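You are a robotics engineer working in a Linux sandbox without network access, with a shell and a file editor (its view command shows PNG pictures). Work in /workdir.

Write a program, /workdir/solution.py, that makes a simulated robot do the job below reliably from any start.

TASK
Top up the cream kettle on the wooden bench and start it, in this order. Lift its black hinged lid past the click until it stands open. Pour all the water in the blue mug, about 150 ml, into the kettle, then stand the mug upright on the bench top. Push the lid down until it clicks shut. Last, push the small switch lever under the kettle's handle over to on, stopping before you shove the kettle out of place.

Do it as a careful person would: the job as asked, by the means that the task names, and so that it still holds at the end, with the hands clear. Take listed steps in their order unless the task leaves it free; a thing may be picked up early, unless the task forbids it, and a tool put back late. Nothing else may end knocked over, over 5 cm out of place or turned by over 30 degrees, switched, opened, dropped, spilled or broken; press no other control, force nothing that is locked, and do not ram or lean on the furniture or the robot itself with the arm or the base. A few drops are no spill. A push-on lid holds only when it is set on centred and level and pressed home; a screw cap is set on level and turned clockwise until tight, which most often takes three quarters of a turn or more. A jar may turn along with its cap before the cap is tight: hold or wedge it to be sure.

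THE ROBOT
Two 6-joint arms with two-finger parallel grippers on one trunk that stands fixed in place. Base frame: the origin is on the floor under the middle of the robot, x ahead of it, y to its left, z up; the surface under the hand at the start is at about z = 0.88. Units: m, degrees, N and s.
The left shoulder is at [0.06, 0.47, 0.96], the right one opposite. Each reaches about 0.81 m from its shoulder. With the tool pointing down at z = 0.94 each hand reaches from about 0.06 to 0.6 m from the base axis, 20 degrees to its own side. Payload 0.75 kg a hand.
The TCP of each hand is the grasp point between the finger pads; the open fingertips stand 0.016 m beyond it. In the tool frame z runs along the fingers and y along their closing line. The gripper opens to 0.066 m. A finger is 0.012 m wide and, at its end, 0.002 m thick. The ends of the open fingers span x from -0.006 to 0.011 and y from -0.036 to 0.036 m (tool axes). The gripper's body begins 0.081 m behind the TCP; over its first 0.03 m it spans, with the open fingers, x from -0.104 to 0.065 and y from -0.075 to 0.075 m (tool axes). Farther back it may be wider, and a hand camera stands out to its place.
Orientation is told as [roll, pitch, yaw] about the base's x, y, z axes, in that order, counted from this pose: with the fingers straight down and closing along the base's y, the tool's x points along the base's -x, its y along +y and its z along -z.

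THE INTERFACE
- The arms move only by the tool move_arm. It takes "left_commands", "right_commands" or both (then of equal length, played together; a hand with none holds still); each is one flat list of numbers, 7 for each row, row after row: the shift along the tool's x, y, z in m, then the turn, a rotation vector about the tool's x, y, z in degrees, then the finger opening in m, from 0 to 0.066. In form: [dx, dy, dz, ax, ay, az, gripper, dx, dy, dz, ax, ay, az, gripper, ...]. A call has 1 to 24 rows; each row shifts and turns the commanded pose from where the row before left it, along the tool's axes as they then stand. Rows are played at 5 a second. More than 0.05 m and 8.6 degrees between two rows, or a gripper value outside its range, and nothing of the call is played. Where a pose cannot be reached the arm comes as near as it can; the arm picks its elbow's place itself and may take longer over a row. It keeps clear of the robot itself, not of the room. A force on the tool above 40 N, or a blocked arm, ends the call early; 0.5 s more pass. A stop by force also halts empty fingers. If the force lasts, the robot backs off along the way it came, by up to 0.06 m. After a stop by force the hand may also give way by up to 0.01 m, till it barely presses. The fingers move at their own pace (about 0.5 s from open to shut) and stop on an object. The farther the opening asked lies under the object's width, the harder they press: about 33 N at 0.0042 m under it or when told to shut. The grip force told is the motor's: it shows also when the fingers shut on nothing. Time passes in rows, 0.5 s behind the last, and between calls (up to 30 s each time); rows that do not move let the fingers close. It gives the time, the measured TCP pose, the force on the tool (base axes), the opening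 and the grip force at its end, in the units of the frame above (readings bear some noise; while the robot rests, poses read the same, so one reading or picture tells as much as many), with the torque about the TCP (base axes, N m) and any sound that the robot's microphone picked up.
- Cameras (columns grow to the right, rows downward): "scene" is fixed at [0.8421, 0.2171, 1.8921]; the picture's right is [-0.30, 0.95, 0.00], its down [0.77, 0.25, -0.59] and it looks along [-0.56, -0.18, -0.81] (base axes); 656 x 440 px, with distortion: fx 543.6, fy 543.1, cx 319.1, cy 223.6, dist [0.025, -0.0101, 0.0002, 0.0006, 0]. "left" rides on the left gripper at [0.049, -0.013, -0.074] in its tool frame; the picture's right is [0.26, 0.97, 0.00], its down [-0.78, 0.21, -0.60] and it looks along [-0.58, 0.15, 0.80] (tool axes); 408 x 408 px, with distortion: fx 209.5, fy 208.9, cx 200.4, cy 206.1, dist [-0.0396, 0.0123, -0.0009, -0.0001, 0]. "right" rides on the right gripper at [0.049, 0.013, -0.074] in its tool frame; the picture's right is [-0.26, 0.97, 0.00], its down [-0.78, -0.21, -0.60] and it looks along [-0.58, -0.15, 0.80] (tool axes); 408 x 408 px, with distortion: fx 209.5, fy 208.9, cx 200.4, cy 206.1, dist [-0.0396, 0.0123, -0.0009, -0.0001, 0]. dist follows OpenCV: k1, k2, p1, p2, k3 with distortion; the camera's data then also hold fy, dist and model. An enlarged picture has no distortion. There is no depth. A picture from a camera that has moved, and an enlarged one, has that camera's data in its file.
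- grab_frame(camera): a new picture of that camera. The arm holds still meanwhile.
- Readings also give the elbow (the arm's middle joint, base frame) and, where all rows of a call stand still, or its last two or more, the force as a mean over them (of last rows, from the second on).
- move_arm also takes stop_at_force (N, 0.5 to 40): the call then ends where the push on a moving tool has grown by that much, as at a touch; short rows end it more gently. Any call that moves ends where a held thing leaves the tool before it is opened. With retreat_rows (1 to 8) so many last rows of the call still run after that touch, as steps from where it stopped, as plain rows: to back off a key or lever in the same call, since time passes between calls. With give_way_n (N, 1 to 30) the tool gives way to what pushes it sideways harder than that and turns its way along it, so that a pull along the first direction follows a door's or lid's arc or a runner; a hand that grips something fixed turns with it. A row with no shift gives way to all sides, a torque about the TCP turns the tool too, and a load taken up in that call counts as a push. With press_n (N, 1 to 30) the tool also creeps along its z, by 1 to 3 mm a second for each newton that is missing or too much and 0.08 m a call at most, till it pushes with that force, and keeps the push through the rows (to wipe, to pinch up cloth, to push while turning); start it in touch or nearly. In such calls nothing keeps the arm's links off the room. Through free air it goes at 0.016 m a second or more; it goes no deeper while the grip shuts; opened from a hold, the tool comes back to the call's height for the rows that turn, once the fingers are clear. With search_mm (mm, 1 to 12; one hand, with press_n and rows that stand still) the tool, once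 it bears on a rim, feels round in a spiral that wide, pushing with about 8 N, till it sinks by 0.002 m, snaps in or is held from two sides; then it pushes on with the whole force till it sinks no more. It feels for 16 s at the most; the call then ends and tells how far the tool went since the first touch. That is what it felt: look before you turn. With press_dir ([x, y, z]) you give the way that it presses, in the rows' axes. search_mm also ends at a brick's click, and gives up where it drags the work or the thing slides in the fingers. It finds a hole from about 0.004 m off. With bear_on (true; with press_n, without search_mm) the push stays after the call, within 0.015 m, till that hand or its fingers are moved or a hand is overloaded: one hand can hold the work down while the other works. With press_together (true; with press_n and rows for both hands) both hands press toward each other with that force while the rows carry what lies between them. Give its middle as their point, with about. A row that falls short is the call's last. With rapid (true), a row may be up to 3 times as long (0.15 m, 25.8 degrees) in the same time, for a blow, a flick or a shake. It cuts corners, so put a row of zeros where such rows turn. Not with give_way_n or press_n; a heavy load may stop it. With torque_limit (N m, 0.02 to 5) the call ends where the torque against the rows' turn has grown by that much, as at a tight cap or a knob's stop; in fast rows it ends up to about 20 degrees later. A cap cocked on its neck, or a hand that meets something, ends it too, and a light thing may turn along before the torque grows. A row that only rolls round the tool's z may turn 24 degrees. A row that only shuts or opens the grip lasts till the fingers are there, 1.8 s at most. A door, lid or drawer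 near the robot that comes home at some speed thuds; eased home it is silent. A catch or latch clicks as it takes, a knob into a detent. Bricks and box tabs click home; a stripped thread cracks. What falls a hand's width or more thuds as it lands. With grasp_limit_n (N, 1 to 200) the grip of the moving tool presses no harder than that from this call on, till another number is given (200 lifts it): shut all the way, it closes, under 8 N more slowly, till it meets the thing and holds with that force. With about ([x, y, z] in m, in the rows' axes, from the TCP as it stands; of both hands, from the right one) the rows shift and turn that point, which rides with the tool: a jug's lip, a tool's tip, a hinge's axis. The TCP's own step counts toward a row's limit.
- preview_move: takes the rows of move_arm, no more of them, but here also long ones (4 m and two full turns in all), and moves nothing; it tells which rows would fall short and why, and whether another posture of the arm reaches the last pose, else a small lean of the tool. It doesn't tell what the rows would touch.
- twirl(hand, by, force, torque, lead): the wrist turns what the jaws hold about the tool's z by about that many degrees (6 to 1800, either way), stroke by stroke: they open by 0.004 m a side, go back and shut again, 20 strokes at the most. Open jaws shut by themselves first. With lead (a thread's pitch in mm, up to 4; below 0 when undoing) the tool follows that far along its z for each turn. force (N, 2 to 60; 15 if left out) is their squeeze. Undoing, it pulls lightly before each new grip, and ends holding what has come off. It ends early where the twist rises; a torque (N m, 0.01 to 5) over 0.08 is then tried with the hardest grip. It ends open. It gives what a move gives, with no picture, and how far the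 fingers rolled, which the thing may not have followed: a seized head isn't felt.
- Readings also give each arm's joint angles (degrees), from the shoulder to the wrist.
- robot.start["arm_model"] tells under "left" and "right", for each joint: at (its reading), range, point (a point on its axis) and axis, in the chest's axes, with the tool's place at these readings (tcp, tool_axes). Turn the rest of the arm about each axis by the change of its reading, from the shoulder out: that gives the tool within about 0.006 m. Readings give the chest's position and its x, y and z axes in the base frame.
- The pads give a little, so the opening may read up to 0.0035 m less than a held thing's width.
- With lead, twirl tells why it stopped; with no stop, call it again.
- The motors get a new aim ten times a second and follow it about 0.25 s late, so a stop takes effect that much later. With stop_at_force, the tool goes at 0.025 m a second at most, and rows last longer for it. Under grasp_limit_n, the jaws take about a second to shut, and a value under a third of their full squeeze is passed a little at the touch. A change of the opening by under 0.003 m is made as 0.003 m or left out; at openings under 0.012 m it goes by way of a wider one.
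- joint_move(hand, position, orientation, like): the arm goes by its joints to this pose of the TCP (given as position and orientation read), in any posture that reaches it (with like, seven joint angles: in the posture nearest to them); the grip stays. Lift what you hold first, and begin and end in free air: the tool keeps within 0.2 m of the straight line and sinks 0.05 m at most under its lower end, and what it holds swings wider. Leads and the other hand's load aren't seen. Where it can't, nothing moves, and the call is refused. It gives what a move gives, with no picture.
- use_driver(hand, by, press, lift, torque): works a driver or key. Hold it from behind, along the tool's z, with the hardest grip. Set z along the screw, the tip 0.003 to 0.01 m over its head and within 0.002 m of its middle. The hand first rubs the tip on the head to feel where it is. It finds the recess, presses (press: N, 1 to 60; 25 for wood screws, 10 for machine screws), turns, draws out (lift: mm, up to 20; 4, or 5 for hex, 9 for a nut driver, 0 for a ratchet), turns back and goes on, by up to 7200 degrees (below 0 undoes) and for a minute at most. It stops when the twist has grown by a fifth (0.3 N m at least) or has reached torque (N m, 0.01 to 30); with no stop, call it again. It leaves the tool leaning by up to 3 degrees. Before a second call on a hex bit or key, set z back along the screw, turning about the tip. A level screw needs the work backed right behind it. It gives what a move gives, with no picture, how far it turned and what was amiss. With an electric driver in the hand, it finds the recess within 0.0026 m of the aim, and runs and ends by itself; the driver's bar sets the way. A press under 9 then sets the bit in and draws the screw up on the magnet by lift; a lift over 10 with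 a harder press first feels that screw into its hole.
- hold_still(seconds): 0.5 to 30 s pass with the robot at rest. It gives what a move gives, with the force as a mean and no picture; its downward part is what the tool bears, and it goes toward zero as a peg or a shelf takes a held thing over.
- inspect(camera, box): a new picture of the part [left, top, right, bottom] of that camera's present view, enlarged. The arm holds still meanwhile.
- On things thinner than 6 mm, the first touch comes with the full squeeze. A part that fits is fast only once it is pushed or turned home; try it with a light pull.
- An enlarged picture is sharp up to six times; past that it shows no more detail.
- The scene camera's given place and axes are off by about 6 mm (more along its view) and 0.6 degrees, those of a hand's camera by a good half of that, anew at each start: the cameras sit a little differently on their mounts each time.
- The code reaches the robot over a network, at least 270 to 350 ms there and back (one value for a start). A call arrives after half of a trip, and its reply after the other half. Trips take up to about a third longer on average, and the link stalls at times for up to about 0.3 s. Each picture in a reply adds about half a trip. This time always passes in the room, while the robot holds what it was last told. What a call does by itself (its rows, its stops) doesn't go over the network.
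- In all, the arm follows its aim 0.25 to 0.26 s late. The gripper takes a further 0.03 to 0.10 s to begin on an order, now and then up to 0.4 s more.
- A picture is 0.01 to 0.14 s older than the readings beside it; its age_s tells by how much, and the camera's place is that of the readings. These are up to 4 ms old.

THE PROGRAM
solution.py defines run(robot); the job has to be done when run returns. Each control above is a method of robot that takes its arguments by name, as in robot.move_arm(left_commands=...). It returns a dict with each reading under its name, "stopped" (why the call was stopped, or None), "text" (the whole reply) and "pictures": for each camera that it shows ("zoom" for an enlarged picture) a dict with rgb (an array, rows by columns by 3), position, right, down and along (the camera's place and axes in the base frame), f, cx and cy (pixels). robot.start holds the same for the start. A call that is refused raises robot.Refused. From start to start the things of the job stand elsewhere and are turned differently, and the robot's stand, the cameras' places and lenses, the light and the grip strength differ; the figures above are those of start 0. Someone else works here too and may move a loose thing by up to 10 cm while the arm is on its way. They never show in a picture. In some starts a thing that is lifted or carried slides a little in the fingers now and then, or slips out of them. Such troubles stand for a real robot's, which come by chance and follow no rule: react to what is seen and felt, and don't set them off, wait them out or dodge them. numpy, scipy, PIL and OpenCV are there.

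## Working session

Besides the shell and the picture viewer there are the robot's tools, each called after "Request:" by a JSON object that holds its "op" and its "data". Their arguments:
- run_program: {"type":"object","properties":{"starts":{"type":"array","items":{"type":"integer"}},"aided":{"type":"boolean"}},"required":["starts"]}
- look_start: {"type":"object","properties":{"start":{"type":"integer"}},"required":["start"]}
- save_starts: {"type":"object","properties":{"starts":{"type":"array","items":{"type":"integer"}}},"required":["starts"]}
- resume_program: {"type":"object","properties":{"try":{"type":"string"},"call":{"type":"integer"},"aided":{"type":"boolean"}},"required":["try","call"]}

Start 0 reads:
clock: 0.0
left_position: [0.3006, 0.4702, 1.1585]
left_orientation: [-0.1, 0.3, -0.1]
left_ft_force: [0.0, 0.9, 0.2]
left_wrist_torque: [0.05, 0.02, 0.03]
left_grip_width: 0.0659
left_grip_force: 0.1
left_joint angles: [-0.1, -19.3, 0.0, 90.8, 0.1, 108.9, -0.2]
left_elbow: [0.017, 0.47, 1.263]
right_position: [0.3005, -0.4701, 1.158]
right_orientation: [-0.1, 0.4, -0.2]
right_ft_force: [-0.6, 0.3, -0.1]
right_wrist_torque: [-0.02, -0.01, -0.01]
right_grip_width: 0.0659
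right_grip_force: 0.1
right_joint angles: [0.1, -19.2, 0.0, 90.8, -0.1, 108.9, 0.1]
right_elbow: [0.0171, -0.47, 1.263]
chest position: [-0.0001, 0.0001, 0.9599]
chest axes: [[1.0, 0.0, 0.0], [0.0, 1.0, 0.0], [0.0, 0.0, 1.0]]
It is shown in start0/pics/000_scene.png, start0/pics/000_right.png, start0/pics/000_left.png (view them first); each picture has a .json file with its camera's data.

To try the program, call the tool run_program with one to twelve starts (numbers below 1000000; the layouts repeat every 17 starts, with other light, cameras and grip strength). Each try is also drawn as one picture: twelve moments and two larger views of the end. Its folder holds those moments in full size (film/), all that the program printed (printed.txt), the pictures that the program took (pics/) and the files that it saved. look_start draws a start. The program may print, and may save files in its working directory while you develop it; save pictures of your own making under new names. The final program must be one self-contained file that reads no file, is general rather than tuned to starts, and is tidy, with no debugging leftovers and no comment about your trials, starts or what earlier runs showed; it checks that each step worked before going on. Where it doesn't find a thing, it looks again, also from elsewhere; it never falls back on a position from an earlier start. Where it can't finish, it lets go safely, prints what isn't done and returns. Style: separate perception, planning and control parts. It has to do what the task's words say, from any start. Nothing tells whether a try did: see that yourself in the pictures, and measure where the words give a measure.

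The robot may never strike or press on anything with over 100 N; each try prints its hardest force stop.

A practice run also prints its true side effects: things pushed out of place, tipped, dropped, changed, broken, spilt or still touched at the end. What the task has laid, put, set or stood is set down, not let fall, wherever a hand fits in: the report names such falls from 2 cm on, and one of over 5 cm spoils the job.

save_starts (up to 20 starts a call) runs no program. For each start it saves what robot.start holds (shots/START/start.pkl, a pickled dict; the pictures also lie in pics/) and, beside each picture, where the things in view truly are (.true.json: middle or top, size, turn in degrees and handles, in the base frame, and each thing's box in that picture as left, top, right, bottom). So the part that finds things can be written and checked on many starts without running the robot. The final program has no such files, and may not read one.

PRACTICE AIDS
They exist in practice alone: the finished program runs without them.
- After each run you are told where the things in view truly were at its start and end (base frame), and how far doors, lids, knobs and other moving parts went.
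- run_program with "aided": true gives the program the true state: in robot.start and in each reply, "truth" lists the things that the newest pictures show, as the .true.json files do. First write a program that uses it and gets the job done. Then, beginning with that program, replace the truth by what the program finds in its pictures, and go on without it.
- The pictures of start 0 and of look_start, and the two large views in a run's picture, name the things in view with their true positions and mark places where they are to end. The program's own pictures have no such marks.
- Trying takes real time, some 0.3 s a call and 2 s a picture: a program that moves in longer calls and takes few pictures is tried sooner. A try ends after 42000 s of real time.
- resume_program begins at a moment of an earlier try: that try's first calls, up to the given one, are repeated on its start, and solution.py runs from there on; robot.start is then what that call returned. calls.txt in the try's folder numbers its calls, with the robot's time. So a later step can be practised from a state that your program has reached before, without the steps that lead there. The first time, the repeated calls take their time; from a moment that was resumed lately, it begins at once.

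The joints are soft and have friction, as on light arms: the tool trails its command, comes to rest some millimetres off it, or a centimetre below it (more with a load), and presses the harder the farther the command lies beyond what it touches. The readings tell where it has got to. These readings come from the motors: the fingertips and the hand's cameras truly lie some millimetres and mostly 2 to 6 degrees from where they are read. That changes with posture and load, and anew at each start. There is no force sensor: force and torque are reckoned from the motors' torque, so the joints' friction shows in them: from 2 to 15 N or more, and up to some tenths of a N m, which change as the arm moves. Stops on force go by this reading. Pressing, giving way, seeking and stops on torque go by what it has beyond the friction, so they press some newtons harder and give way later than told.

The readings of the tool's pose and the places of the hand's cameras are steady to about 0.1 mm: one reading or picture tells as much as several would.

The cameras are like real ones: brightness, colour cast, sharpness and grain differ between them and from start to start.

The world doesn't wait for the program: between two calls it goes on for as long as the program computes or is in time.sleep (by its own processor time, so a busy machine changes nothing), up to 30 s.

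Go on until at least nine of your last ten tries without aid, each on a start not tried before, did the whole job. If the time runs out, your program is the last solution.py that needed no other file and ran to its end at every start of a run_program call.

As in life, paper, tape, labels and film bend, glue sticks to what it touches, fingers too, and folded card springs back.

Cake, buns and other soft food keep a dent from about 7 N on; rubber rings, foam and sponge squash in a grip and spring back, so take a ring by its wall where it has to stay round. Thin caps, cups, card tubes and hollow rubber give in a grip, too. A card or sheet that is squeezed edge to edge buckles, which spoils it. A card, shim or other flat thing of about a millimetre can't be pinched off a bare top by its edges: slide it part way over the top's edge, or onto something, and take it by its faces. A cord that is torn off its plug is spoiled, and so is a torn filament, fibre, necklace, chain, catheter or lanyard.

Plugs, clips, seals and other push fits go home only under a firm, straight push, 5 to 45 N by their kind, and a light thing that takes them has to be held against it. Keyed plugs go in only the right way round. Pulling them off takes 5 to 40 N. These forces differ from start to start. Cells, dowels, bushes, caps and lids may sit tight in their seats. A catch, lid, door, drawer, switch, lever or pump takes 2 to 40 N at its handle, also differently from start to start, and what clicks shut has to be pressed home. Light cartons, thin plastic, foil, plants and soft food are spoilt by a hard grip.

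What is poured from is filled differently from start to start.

```bash
cd /workdir; ls -laR . | head -50; cat start0/pics/*.json; nproc; free -g; python3 -c "import cv2, numpy, scipy; print(cv2.__version__, numpy.__version__, scipy.__version__)"; pip list 2>/dev/null
```

```text
.:
total 16
drwxr-xr-x  4 agent agent 4096 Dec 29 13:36 .
drwxr-xr-x 22 root  root  4096 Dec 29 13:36 ..
drwxr-xr-x  2 agent agent 4096 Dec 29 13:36 pics
drwxr-xr-x  3 agent agent 4096 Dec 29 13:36 start0

./pics:
total 8
drwxr-xr-x 2 agent agent 4096 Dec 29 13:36 .
drwxr-xr-x 4 agent agent 4096 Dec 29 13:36 ..

./start0:
total 12
drwxr-xr-x 3 agent agent 4096 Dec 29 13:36 .
drwxr-xr-x 4 agent agent 4096 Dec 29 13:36 ..
drwxr-xr-x 2 agent agent 4096 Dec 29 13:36 pics

./start0/pics:
total 884
drwxr-xr-x 2 agent agent   4096 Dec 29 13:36 .
drwxr-xr-x 3 agent agent   4096 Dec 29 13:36 ..
-rw-r--r-- 1 agent agent    274 Jan  1  1970 000_left.json
-rw-r--r-- 1 agent agent 214767 Jan  1  1970 000_left.png
-rw-r--r-- 1 agent agent    281 Jan  1  1970 000_right.json
-rw-r--r-- 1 agent agent 254090 Jan  1  1970 000_right.png
-rw-r--r-- 1 agent agent    272 Jan  1  1970 000_scene.json
-rw-r--r-- 1 agent agent 406385 Jan  1  1970 000_scene.png
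{"position": [0.2507, 0.4582, 1.232], "right": [-0.2553, 0.9669, 0.001], "down": [0.779, 0.2051, 0.5925], "along": [0.5727, 0.1521, -0.8056], "f": 209.5, "cx": 200.4, "cy": 206.1, "fy": 208.9, "dist": [-0.0396, 0.0123, -0.0009, -0.0001, 0], "model": "radial", "age_s": 0.05}{"position": [0.2519, -0.4572, 1.2325], "right": [0.2579, 0.9661, -0.0026], "down": [0.7793, -0.2064, 0.5916], "along": [0.5711, -0.1546, -0.8062], "f": 209.5, "cx": 200.4, "cy": 206.1, "fy": 208.9, "dist": [-0.0396, 0.0123, -0.0009, -0.0001, 0], "model": "radial", "age_s": 0.026}{"position": [0.8421, 0.2171, 1.8921], "right": [-0.3045, 0.9525, 0.0], "down": [0.7698, 0.246, -0.589], "along": [-0.5611, -0.1793, -0.8081], "f": 543.6, "cx": 319.1, "cy": 223.6, "fy": 543.1, "dist": [0.025, -0.0101, 0.0002, 0.0006, 0], "model": "radial", "age_s": 0.03}2
               total        used        free      shared  buff/cache   available
Mem:               3           0           3           0           0           3
Swap:              0           0           0
4.12.0 2.3.5 1.16.1
```

View /workdir/start0/pics/000_scene.png

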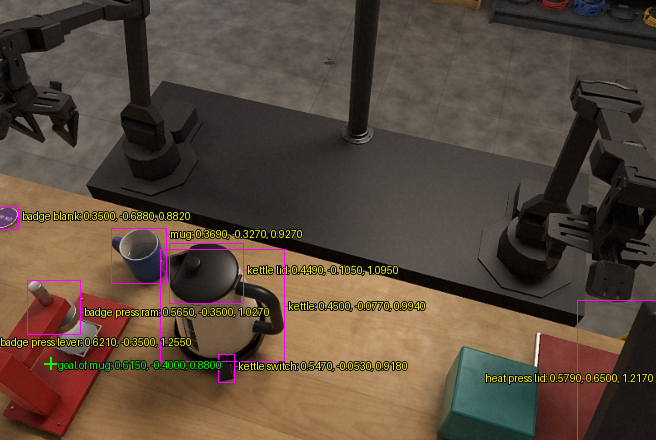

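View /workdir/start0/pics/000_left.png

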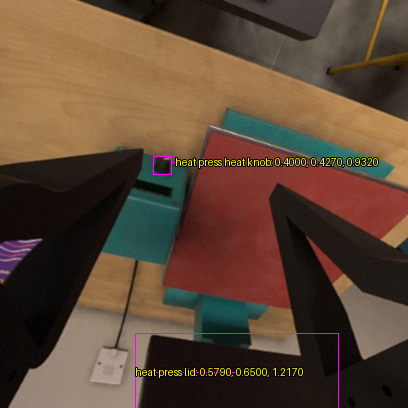

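View /workdir/start0/pics/000_right.png

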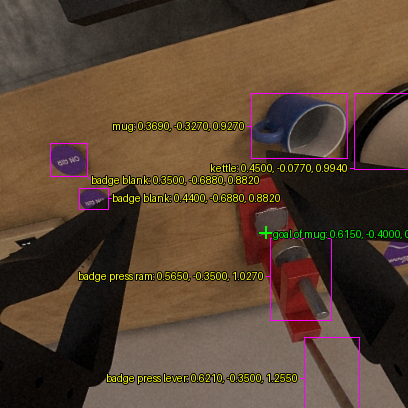

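Request:
{"op": "save_starts", "data": {"starts": [0,1,2,3,4,5,6,7,8,9,10,11,12,13,14,15,16]}}

```text
shots/0: start.pkl, pics/000_scene.true.json, pics/000_right.true.json, pics/000_left.true.json
shots/1: start.pkl, pics/000_scene.true.json, pics/000_right.true.json, pics/000_left.true.json
shots/2: start.pkl, pics/000_scene.true.json, pics/000_right.true.json, pics/000_left.true.json
shots/3: start.pkl, pics/000_scene.true.json, pics/000_right.true.json, pics/000_left.true.json
shots/4: start.pkl, pics/000_scene.true.json, pics/000_right.true.json, pics/000_left.true.json
shots/5: start.pkl, pics/000_scene.true.json, pics/000_right.true.json, pics/000_left.true.json
shots/6: start.pkl, pics/000_scene.true.json, pics/000_right.true.json, pics/000_left.true.json
shots/7: start.pkl, pics/000_scene.true.json, pics/000_right.true.json, pics/000_left.true.json
shots/8: start.pkl, pics/000_scene.true.json, pics/000_right.true.json, pics/000_left.true.json
shots/9: start.pkl, pics/000_scene.true.json, pics/000_right.true.json, pics/000_left.true.json
shots/10: start.pkl, pics/000_scene.true.json, pics/000_right.true.json, pics/000_left.true.json
shots/11: start.pkl, pics/000_scene.true.json, pics/000_right.true.json, pics/000_left.true.json
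shots/12: start.pkl, pics/000_scene.true.json, pics/000_right.true.json, pics/000_left.true.json
shots/13: start.pkl, pics/000_scene.true.json, pics/000_right.true.json, pics/000_left.true.json
shots/14: start.pkl, pics/000_scene.true.json, pics/000_right.true.json, pics/000_left.true.json
shots/15: start.pkl, pics/000_scene.true.json, pics/000_right.true.json, pics/000_left.true.json
shots/16: start.pkl, pics/000_scene.true.json, pics/000_right.true.json, pics/000_left.true.json
```

```bash
cd /workdir; ls shots/0 shots/0/pics; cat shots/0/pics/000_scene.true.json; echo; python3 -c "
import pickle
d=pickle.load(open('shots/0/start.pkl','rb'))
for k,v in d.items():
    if k=='pictures':
        for c,p in v.items(): print(c,{a:(b if a!='rgb' else b.shape) for a,b in p.items()})
    else: print(k,':',v)
"
```

```text
shots/0:
pics
start.pkl

shots/0/pics:
000_left.json
000_left.png
000_left.true.json
000_right.json
000_right.png
000_right.true.json
000_scene.json
000_scene.png
000_scene.true.json
{"time_s": 0.0, "things": [{"name": "kettle lid", "centre": [0.449, -0.105, 1.095], "handles": [[0.45, -0.121, 1.118]], "moves": "turns", "axis": [-1.0, 0.0, 0.0], "pivot": [0.45, -0.046, 1.095], "now": -0.0, "shut_open": [0.0, 82.0], "box": [169, 243, 243, 303]}, {"name": "mug", "centre": [0.369, -0.327, 0.927], "size": [0.116, 0.078, 0.095], "yaw": -95.0, "tilt": 0, "foot_top_z": [0.88, 0.975], "handles": [[0.364, -0.38, 0.935]], "box": [111, 228, 166, 283]}, {"name": "kettle", "centre": [0.45, -0.077, 0.994], "size": [0.219, 0.156, 0.196], "yaw": 90.0, "tilt": 0, "foot_top_z": [0.896, 1.092], "handles": [[0.45, 0.017, 1.009]], "box": [160, 249, 284, 361]}, {"name": "merchandise bench", "top": [0.615, -0.4, 0.88], "size": [2.76, 0.72], "yaw": -90.0}, {"name": "kettle switch",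 "centre": [0.547, -0.053, 0.918], "handles": [[0.551, -0.05, 0.922]], "moves": "turns", "axis": [-0.5, 0.87, 0.0], "pivot": [0.513, -0.072, 0.918], "now": -0.0, "shut_open": [0.0, 14.0], "box": [218, 354, 234, 382]}, {"name": "heat press heat knob", "centre": [0.4, 0.427, 0.932], "handles": [[0.398, 0.427, 0.932]], "moves": "turns", "axis": [1.0, 0.0, 0.0], "pivot": [0.41, 0.427, 0.932], "now": 0.0, "shut_open": [0.0, 270.0]}, {"name": "badge press ram", "centre": [0.565, -0.35, 1.027], "moves": "slides", "axis": [0.0, 0.0, -1.0], "now": -0.0, "shut_open": [0.0, 0.078], "box": [27, 280, 80, 334]}, {"name": "heat press lid", "centre": [0.579, 0.65, 1.217], "handles": [[0.427, 0.65, 1.434]], "moves": "turns", "axis": [0.0, 1.0, 0.0], "pivot": [0.75, 0.65, 1.025], "now": 55.0, "shut_open": [-1.0, 55.0], "box": [577, 300, 658, 453]}, {"name": "badge press lever", "centre": [0.621, -0.35, 1.255], "handles": [[0.6, -0.35, 1.3]], "moves": "turns", "axis": [0.0, -1.0, 0.0], "pivot": [0.69, -0.35, 1.105], "now": -0.0, "shut_open": [0.0, 60.0], "box": [-19, 235, -1, 363]}, {"name": "badge blank", "centre": [0.35, -0.688, 0.882], "size": [0.058, 0.058, 0.005], "yaw": -90.0, "tilt": 0, "foot_top_z": [0.88, 0.885], "box": [-9, 207, 18, 229]}, {"name": "badge blank", "centre": [0.44, -0.688, 0.882], "size": [0.058, 0.058, 0.005], "yaw": -90.0, "tilt": 0, "foot_top_z": [0.88, 0.885]}]}
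stopped : None
text : clock: 0.0
left_position: [0.3006, 0.4702, 1.1585]
left_orientation: [-0.1, 0.3, -0.1]
left_ft_force: [0.0, 0.9, 0.2]
left_wrist_torque: [0.05, 0.02, 0.03]
left_grip_width: 0.0659
left_grip_force: 0.1
left_joint angles: [-0.1, -19.3, 0.0, 90.8, 0.1, 108.9, -0.2]
left_elbow: [0.017, 0.47, 1.263]
right_position: [0.3005, -0.4701, 1.158]
right_orientation: [-0.1, 0.4, -0.2]
right_ft_force: [-0.6, 0.3, -0.1]
right_wrist_torque: [-0.02, -0.01, -0.01]
right_grip_width: 0.0659
right_grip_force: 0.1
right_joint angles: [0.1, -19.2, 0.0, 90.8, -0.1, 108.9, 0.1]
right_elbow: [0.0171, -0.47, 1.263]
chest position: [-0.0001, 0.0001, 0.9599]
chest axes: [[1.0, 0.0, 0.0], [0.0, 1.0, 0.0], [0.0, 0.0, 1.0]]
clock : 0.0
left_position : [0.3006, 0.4702, 1.1585]
left_orientation : [-0.1, 0.3, -0.1]
left_ft_force : [0.0, 0.9, 0.2]
left_wrist_torque : [0.05, 0.02, 0.03]
left_grip_width : 0.0659
left_grip_force : 0.1
left_joint angles : [-0.1, -19.3, 0.0, 90.8, 0.1, 108.9, -0.2]
left_elbow : [0.017, 0.47, 1.263]
right_position : [0.3005, -0.4701, 1.158]
right_orientation : [-0.1, 0.4, -0.2]
right_ft_force : [-0.6, 0.3, -0.1]
right_wrist_torque : [-0.02, -0.01, -0.01]
right_grip_width : 0.0659
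right_grip_force : 0.1
right_joint angles : [0.1, -19.2, 0.0, 90.8, -0.1, 108.9, 0.1]
right_elbow : [0.0171, -0.47, 1.263]
chest position : [-0.0001, 0.0001, 0.9599]
chest axes : [[1.0, 0.0, 0.0], [0.0, 1.0, 0.0], [0.0, 0.0, 1.0]]
scene {'position': array([0.8421, 0.2171, 1.8921]), 'right': array([-0.3045,  0.9525,  0.    ]), 'down': array([ 0.7698,  0.246 , -0.589 ]), 'along': array([-0.5611, -0.1793, -0.8081]), 'f': 543.6, 'cx': 319.1, 'cy': 223.6, 'fy': 543.1, 'dist': array([ 0.025 , -0.0101,  0.0002,  0.0006,  0.    ]), 'model': 'radial', 'age_s': 0.03, 'rgb': (440, 656, 3)}
right {'position': array([ 0.2519, -0.4572,  1.2325]), 'right': array([ 0.2579,  0.9661, -0.0026]), 'down': array([ 0.7793, -0.2064,  0.5916]), 'along': array([ 0.5711, -0.1546, -0.8062]), 'f': 209.5, 'cx': 200.4, 'cy': 206.1, 'fy': 208.9, 'dist': array([-0.0396,  0.0123, -0.0009, -0.0001,  0.    ]), 'model': 'radial', 'age_s': 0.026, 'rgb': (408, 408, 3)}
left {'position': array([0.2507, 0.4582, 1.232 ]), 'right': array([-0.2553,  0.9669,  0.001 ]), 'down': array([0.779 , 0.2051, 0.5925]), 'along': array([ 0.5727,  0.1521, -0.8056]), 'f': 209.5, 'cx': 200.4, 'cy': 206.1, 'fy': 208.9, 'dist': array([-0.0396,  0.0123, -0.0009, -0.0001,  0.    ]), 'model': 'radial', 'age_s': 0.05, 'rgb': (408, 408, 3)}
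arm_model : {'left': {'at': [-0.11, -19.28, 0.0, 90.76, 0.06, 108.89, -0.21], 'range': [[-175.0, 175.0], [-104.0, 70.0], [0.0, 0.0], [2.0, 178.0], [-175.0, 175.0], [-105.0, 126.0], [-175.0, 175.0]], 'point': [[0.06, 0.47, -0.048], [0.06, 0.47, 0.0], [0.06, 0.47, 0.0], [0.0171, 0.4699, 0.3028], [0.2068, 0.4703, 0.3664], [0.3016, 0.4705, 0.3981], [0.3009, 0.4704, 0.2934]], 'axis': [[0.0, 0.0, -1.0], [-0.0019, 1.0, 0.0], [0.0, 0.0, 0.0], [-0.0019, 1.0, 0.0], [-0.9482, -0.0018, -0.3176], [-0.0016, 1.0, -0.0011], [0.0064, 0.0011, 1.0]], 'slides': [False, False, False, False, False, False, False], 'tcp': [0.3004, 0.4702, 0.1984], 'tool_axes': [[-1.0, 0.0013, 0.0056], [0.0013, 1.0, -0.0011], [-0.0056, -0.0011, -1.0]]}, 'right': {'at': [0.06, -19.24, 0.0, 90.79, -0.09, 108.9, 0.14], 'range': [[-175.0, 175.0], [-104.0, 70.0], [0.0, 0.0], [2.0, 178.0], [-175.0, 175.0], [-105.0, 126.0], [-175.0, 175.0]], 'point': [[0.06, -0.47, -0.0481], [0.06, -0.47, 0.0], [0.06, -0.47, 0.0], [0.0174, -0.47, 0.3029], [0.2071, -0.4699, 0.3662], [0.3019, -0.4698, 0.3978], [0.3011, -0.4699, 0.2931]], 'axis': [[0.0, 0.0, 1.0], [-0.001, 1.0, 0.0], [0.0, 0.0, 0.0], [-0.001, 1.0, 0.0], [0.9486, 0.0009, 0.3165], [-0.0005, 1.0, -0.0016], [-0.0078, -0.0016, -1.0]], 'slides': [False, False, False, False, False, False, False], 'tcp': [0.3005, -0.4701, 0.1981], 'tool_axes': [[-1.0, 0.0029, 0.007], [0.0029, 1.0, -0.0016], [-0.007, -0.0016, -1.0]]}}
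```

```bash
cd /workdir; mkdir -p tmp; python3 -c "
import pickle, numpy as np, cv2
ims=[]
for i in range(17):
    d=pickle.load(open(f'shots/{i}/start.pkl','rb'))
    im=d['pictures']['scene']['rgb'][:,:,::-1].copy()
    print(i, im.shape, d['pictures']['scene']['position'], d['pictures']['scene']['along'], d['pictures']['scene']['f'], d['left_position'], d['right_position'], d['chest position'] if 'chest position' in d else '')
    im=cv2.resize(im,(656,440))
    cv2.putText(im,str(i),(10,30),0,1,(0,255,255),2)
    ims.append(im)
ims.append(np.zeros_like(ims[0]))
for k in range(3):
    s=ims[k*6:k*6+6]
    cv2.imwrite(f'tmp/m{k}.png',np.vstack([np.hstack(s[0:2]),np.hstack(s[2:4]),np.hstack(s[4:6])]))
"
```

```text
0 (440, 656, 3) [0.8421 0.2171 1.8921] [-0.5611 -0.1793 -0.8081] 543.6 [0.3006, 0.4702, 1.1585] [0.3005, -0.4701, 1.158] [-0.0001, 0.0001, 0.9599]
1 (440, 656, 3) [0.4502 0.5217 1.8955] [-0.1408 -0.6444 -0.7516] 598.8 [0.3, 0.4702, 1.1577] [0.3007, -0.4705, 1.1583] [0.0001, -0.0001, 0.96]
2 (440, 656, 3) [0.6583 0.6424 1.7549] [-0.3755 -0.6163 -0.6922] 577.0 [0.3004, 0.4704, 1.1582] [0.3007, -0.4697, 1.1579] [0.0001, -0.0, 0.9601]
3 (440, 656, 3) [0.1051 0.6107 1.8111] [ 0.2259 -0.7298 -0.6453] 598.8 [0.3004, 0.4705, 1.1582] [0.3004, -0.4699, 1.1587] [0.0001, -0.0, 0.96]
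4 (440, 656, 3) [0.8247 0.413  1.8225] [-0.4648 -0.5061 -0.7265] 598.8 [0.3004, 0.4699, 1.1581] [0.3004, -0.4701, 1.1586] [-0.0001, -0.0001, 0.9599]
5 (440, 656, 3) [0.6887 1.0523 1.7746] [-0.2572 -0.8474 -0.4644] 598.8 [0.3008, 0.4701, 1.1581] [0.3002, -0.4697, 1.1588] [0.0001, -0.0001, 0.9597]
6 (440, 656, 3) [0.5404 0.5282 1.8793] [-0.2236 -0.612  -0.7586] 598.8 [0.3006, 0.4697, 1.1582] [0.3005, -0.4695, 1.1582] [-0.0001, -0.0002, 0.9602]
7 (440, 656, 3) [0.4634 0.7161 1.7056] [-0.1013 -0.8184 -0.5657] 598.8 [0.3001, 0.4701, 1.1582] [0.3006, -0.4696, 1.1586] [0.0001, 0.0001, 0.9601]
8 (440, 656, 3) [0.8411 0.1596 1.8934] [-0.5821 -0.136  -0.8016] 523.7 [0.3007, 0.4696, 1.1583] [0.3007, -0.4699, 1.1587] [-0.0001, 0.0001, 0.96]
9 (440, 656, 3) [0.3495 0.5826 1.8707] [-0.0257 -0.6725 -0.7396] 598.8 [0.3002, 0.4697, 1.1583] [0.3006, -0.4701, 1.1584] [-0.0001, -0.0, 0.96]
10 (440, 656, 3) [0.2192 0.693  1.7451] [ 0.1525 -0.7824 -0.6039] 598.8 [0.3006, 0.4703, 1.158] [0.3004, -0.4696, 1.1583] [0.0001, -0.0002, 0.9601]
11 (440, 656, 3) [0.5283 0.7307 1.6868] [-0.1602 -0.7464 -0.646 ] 488.3 [0.3005, 0.4702, 1.158] [0.3007, -0.4697, 1.1585] [0.0001, -0.0, 0.9599]
12 (440, 656, 3) [0.6949 0.7077 2.1691] [-0.2655 -0.4826 -0.8347] 598.8 [0.3005, 0.4698, 1.1579] [0.3004, -0.4702, 1.1581] [0.0004, 0.0002, 0.96]
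13 (440, 656, 3) [0.8011 1.0063 1.7816] [-0.403  -0.7524 -0.5211] 598.8 [0.3003, 0.4699, 1.1586] [0.3005, -0.4699, 1.1581] [0.0001, 0.0, 0.9602]
14 (440, 656, 3) [0.597  0.7873 1.6401] [-0.2606 -0.7874 -0.5587] 579.8 [0.3003, 0.4698, 1.1585] [0.3004, -0.4702, 1.1585] [-0.0, -0.0001, 0.9601]
15 (440, 656, 3) [0.7117 0.4015 1.8918] [-0.364  -0.5082 -0.7805] 598.8 [0.3001, 0.4702, 1.1588] [0.3007, -0.4703, 1.1582] [0.0001, -0.0001, 0.9601]
16 (440, 656, 3) [0.3276 0.6181 1.8469] [ 0.0516 -0.7097 -0.7026] 598.8 [0.3004, 0.47, 1.1583] [0.3003, -0.4695, 1.1583] [-0.0001, -0.0001, 0.9599]
```

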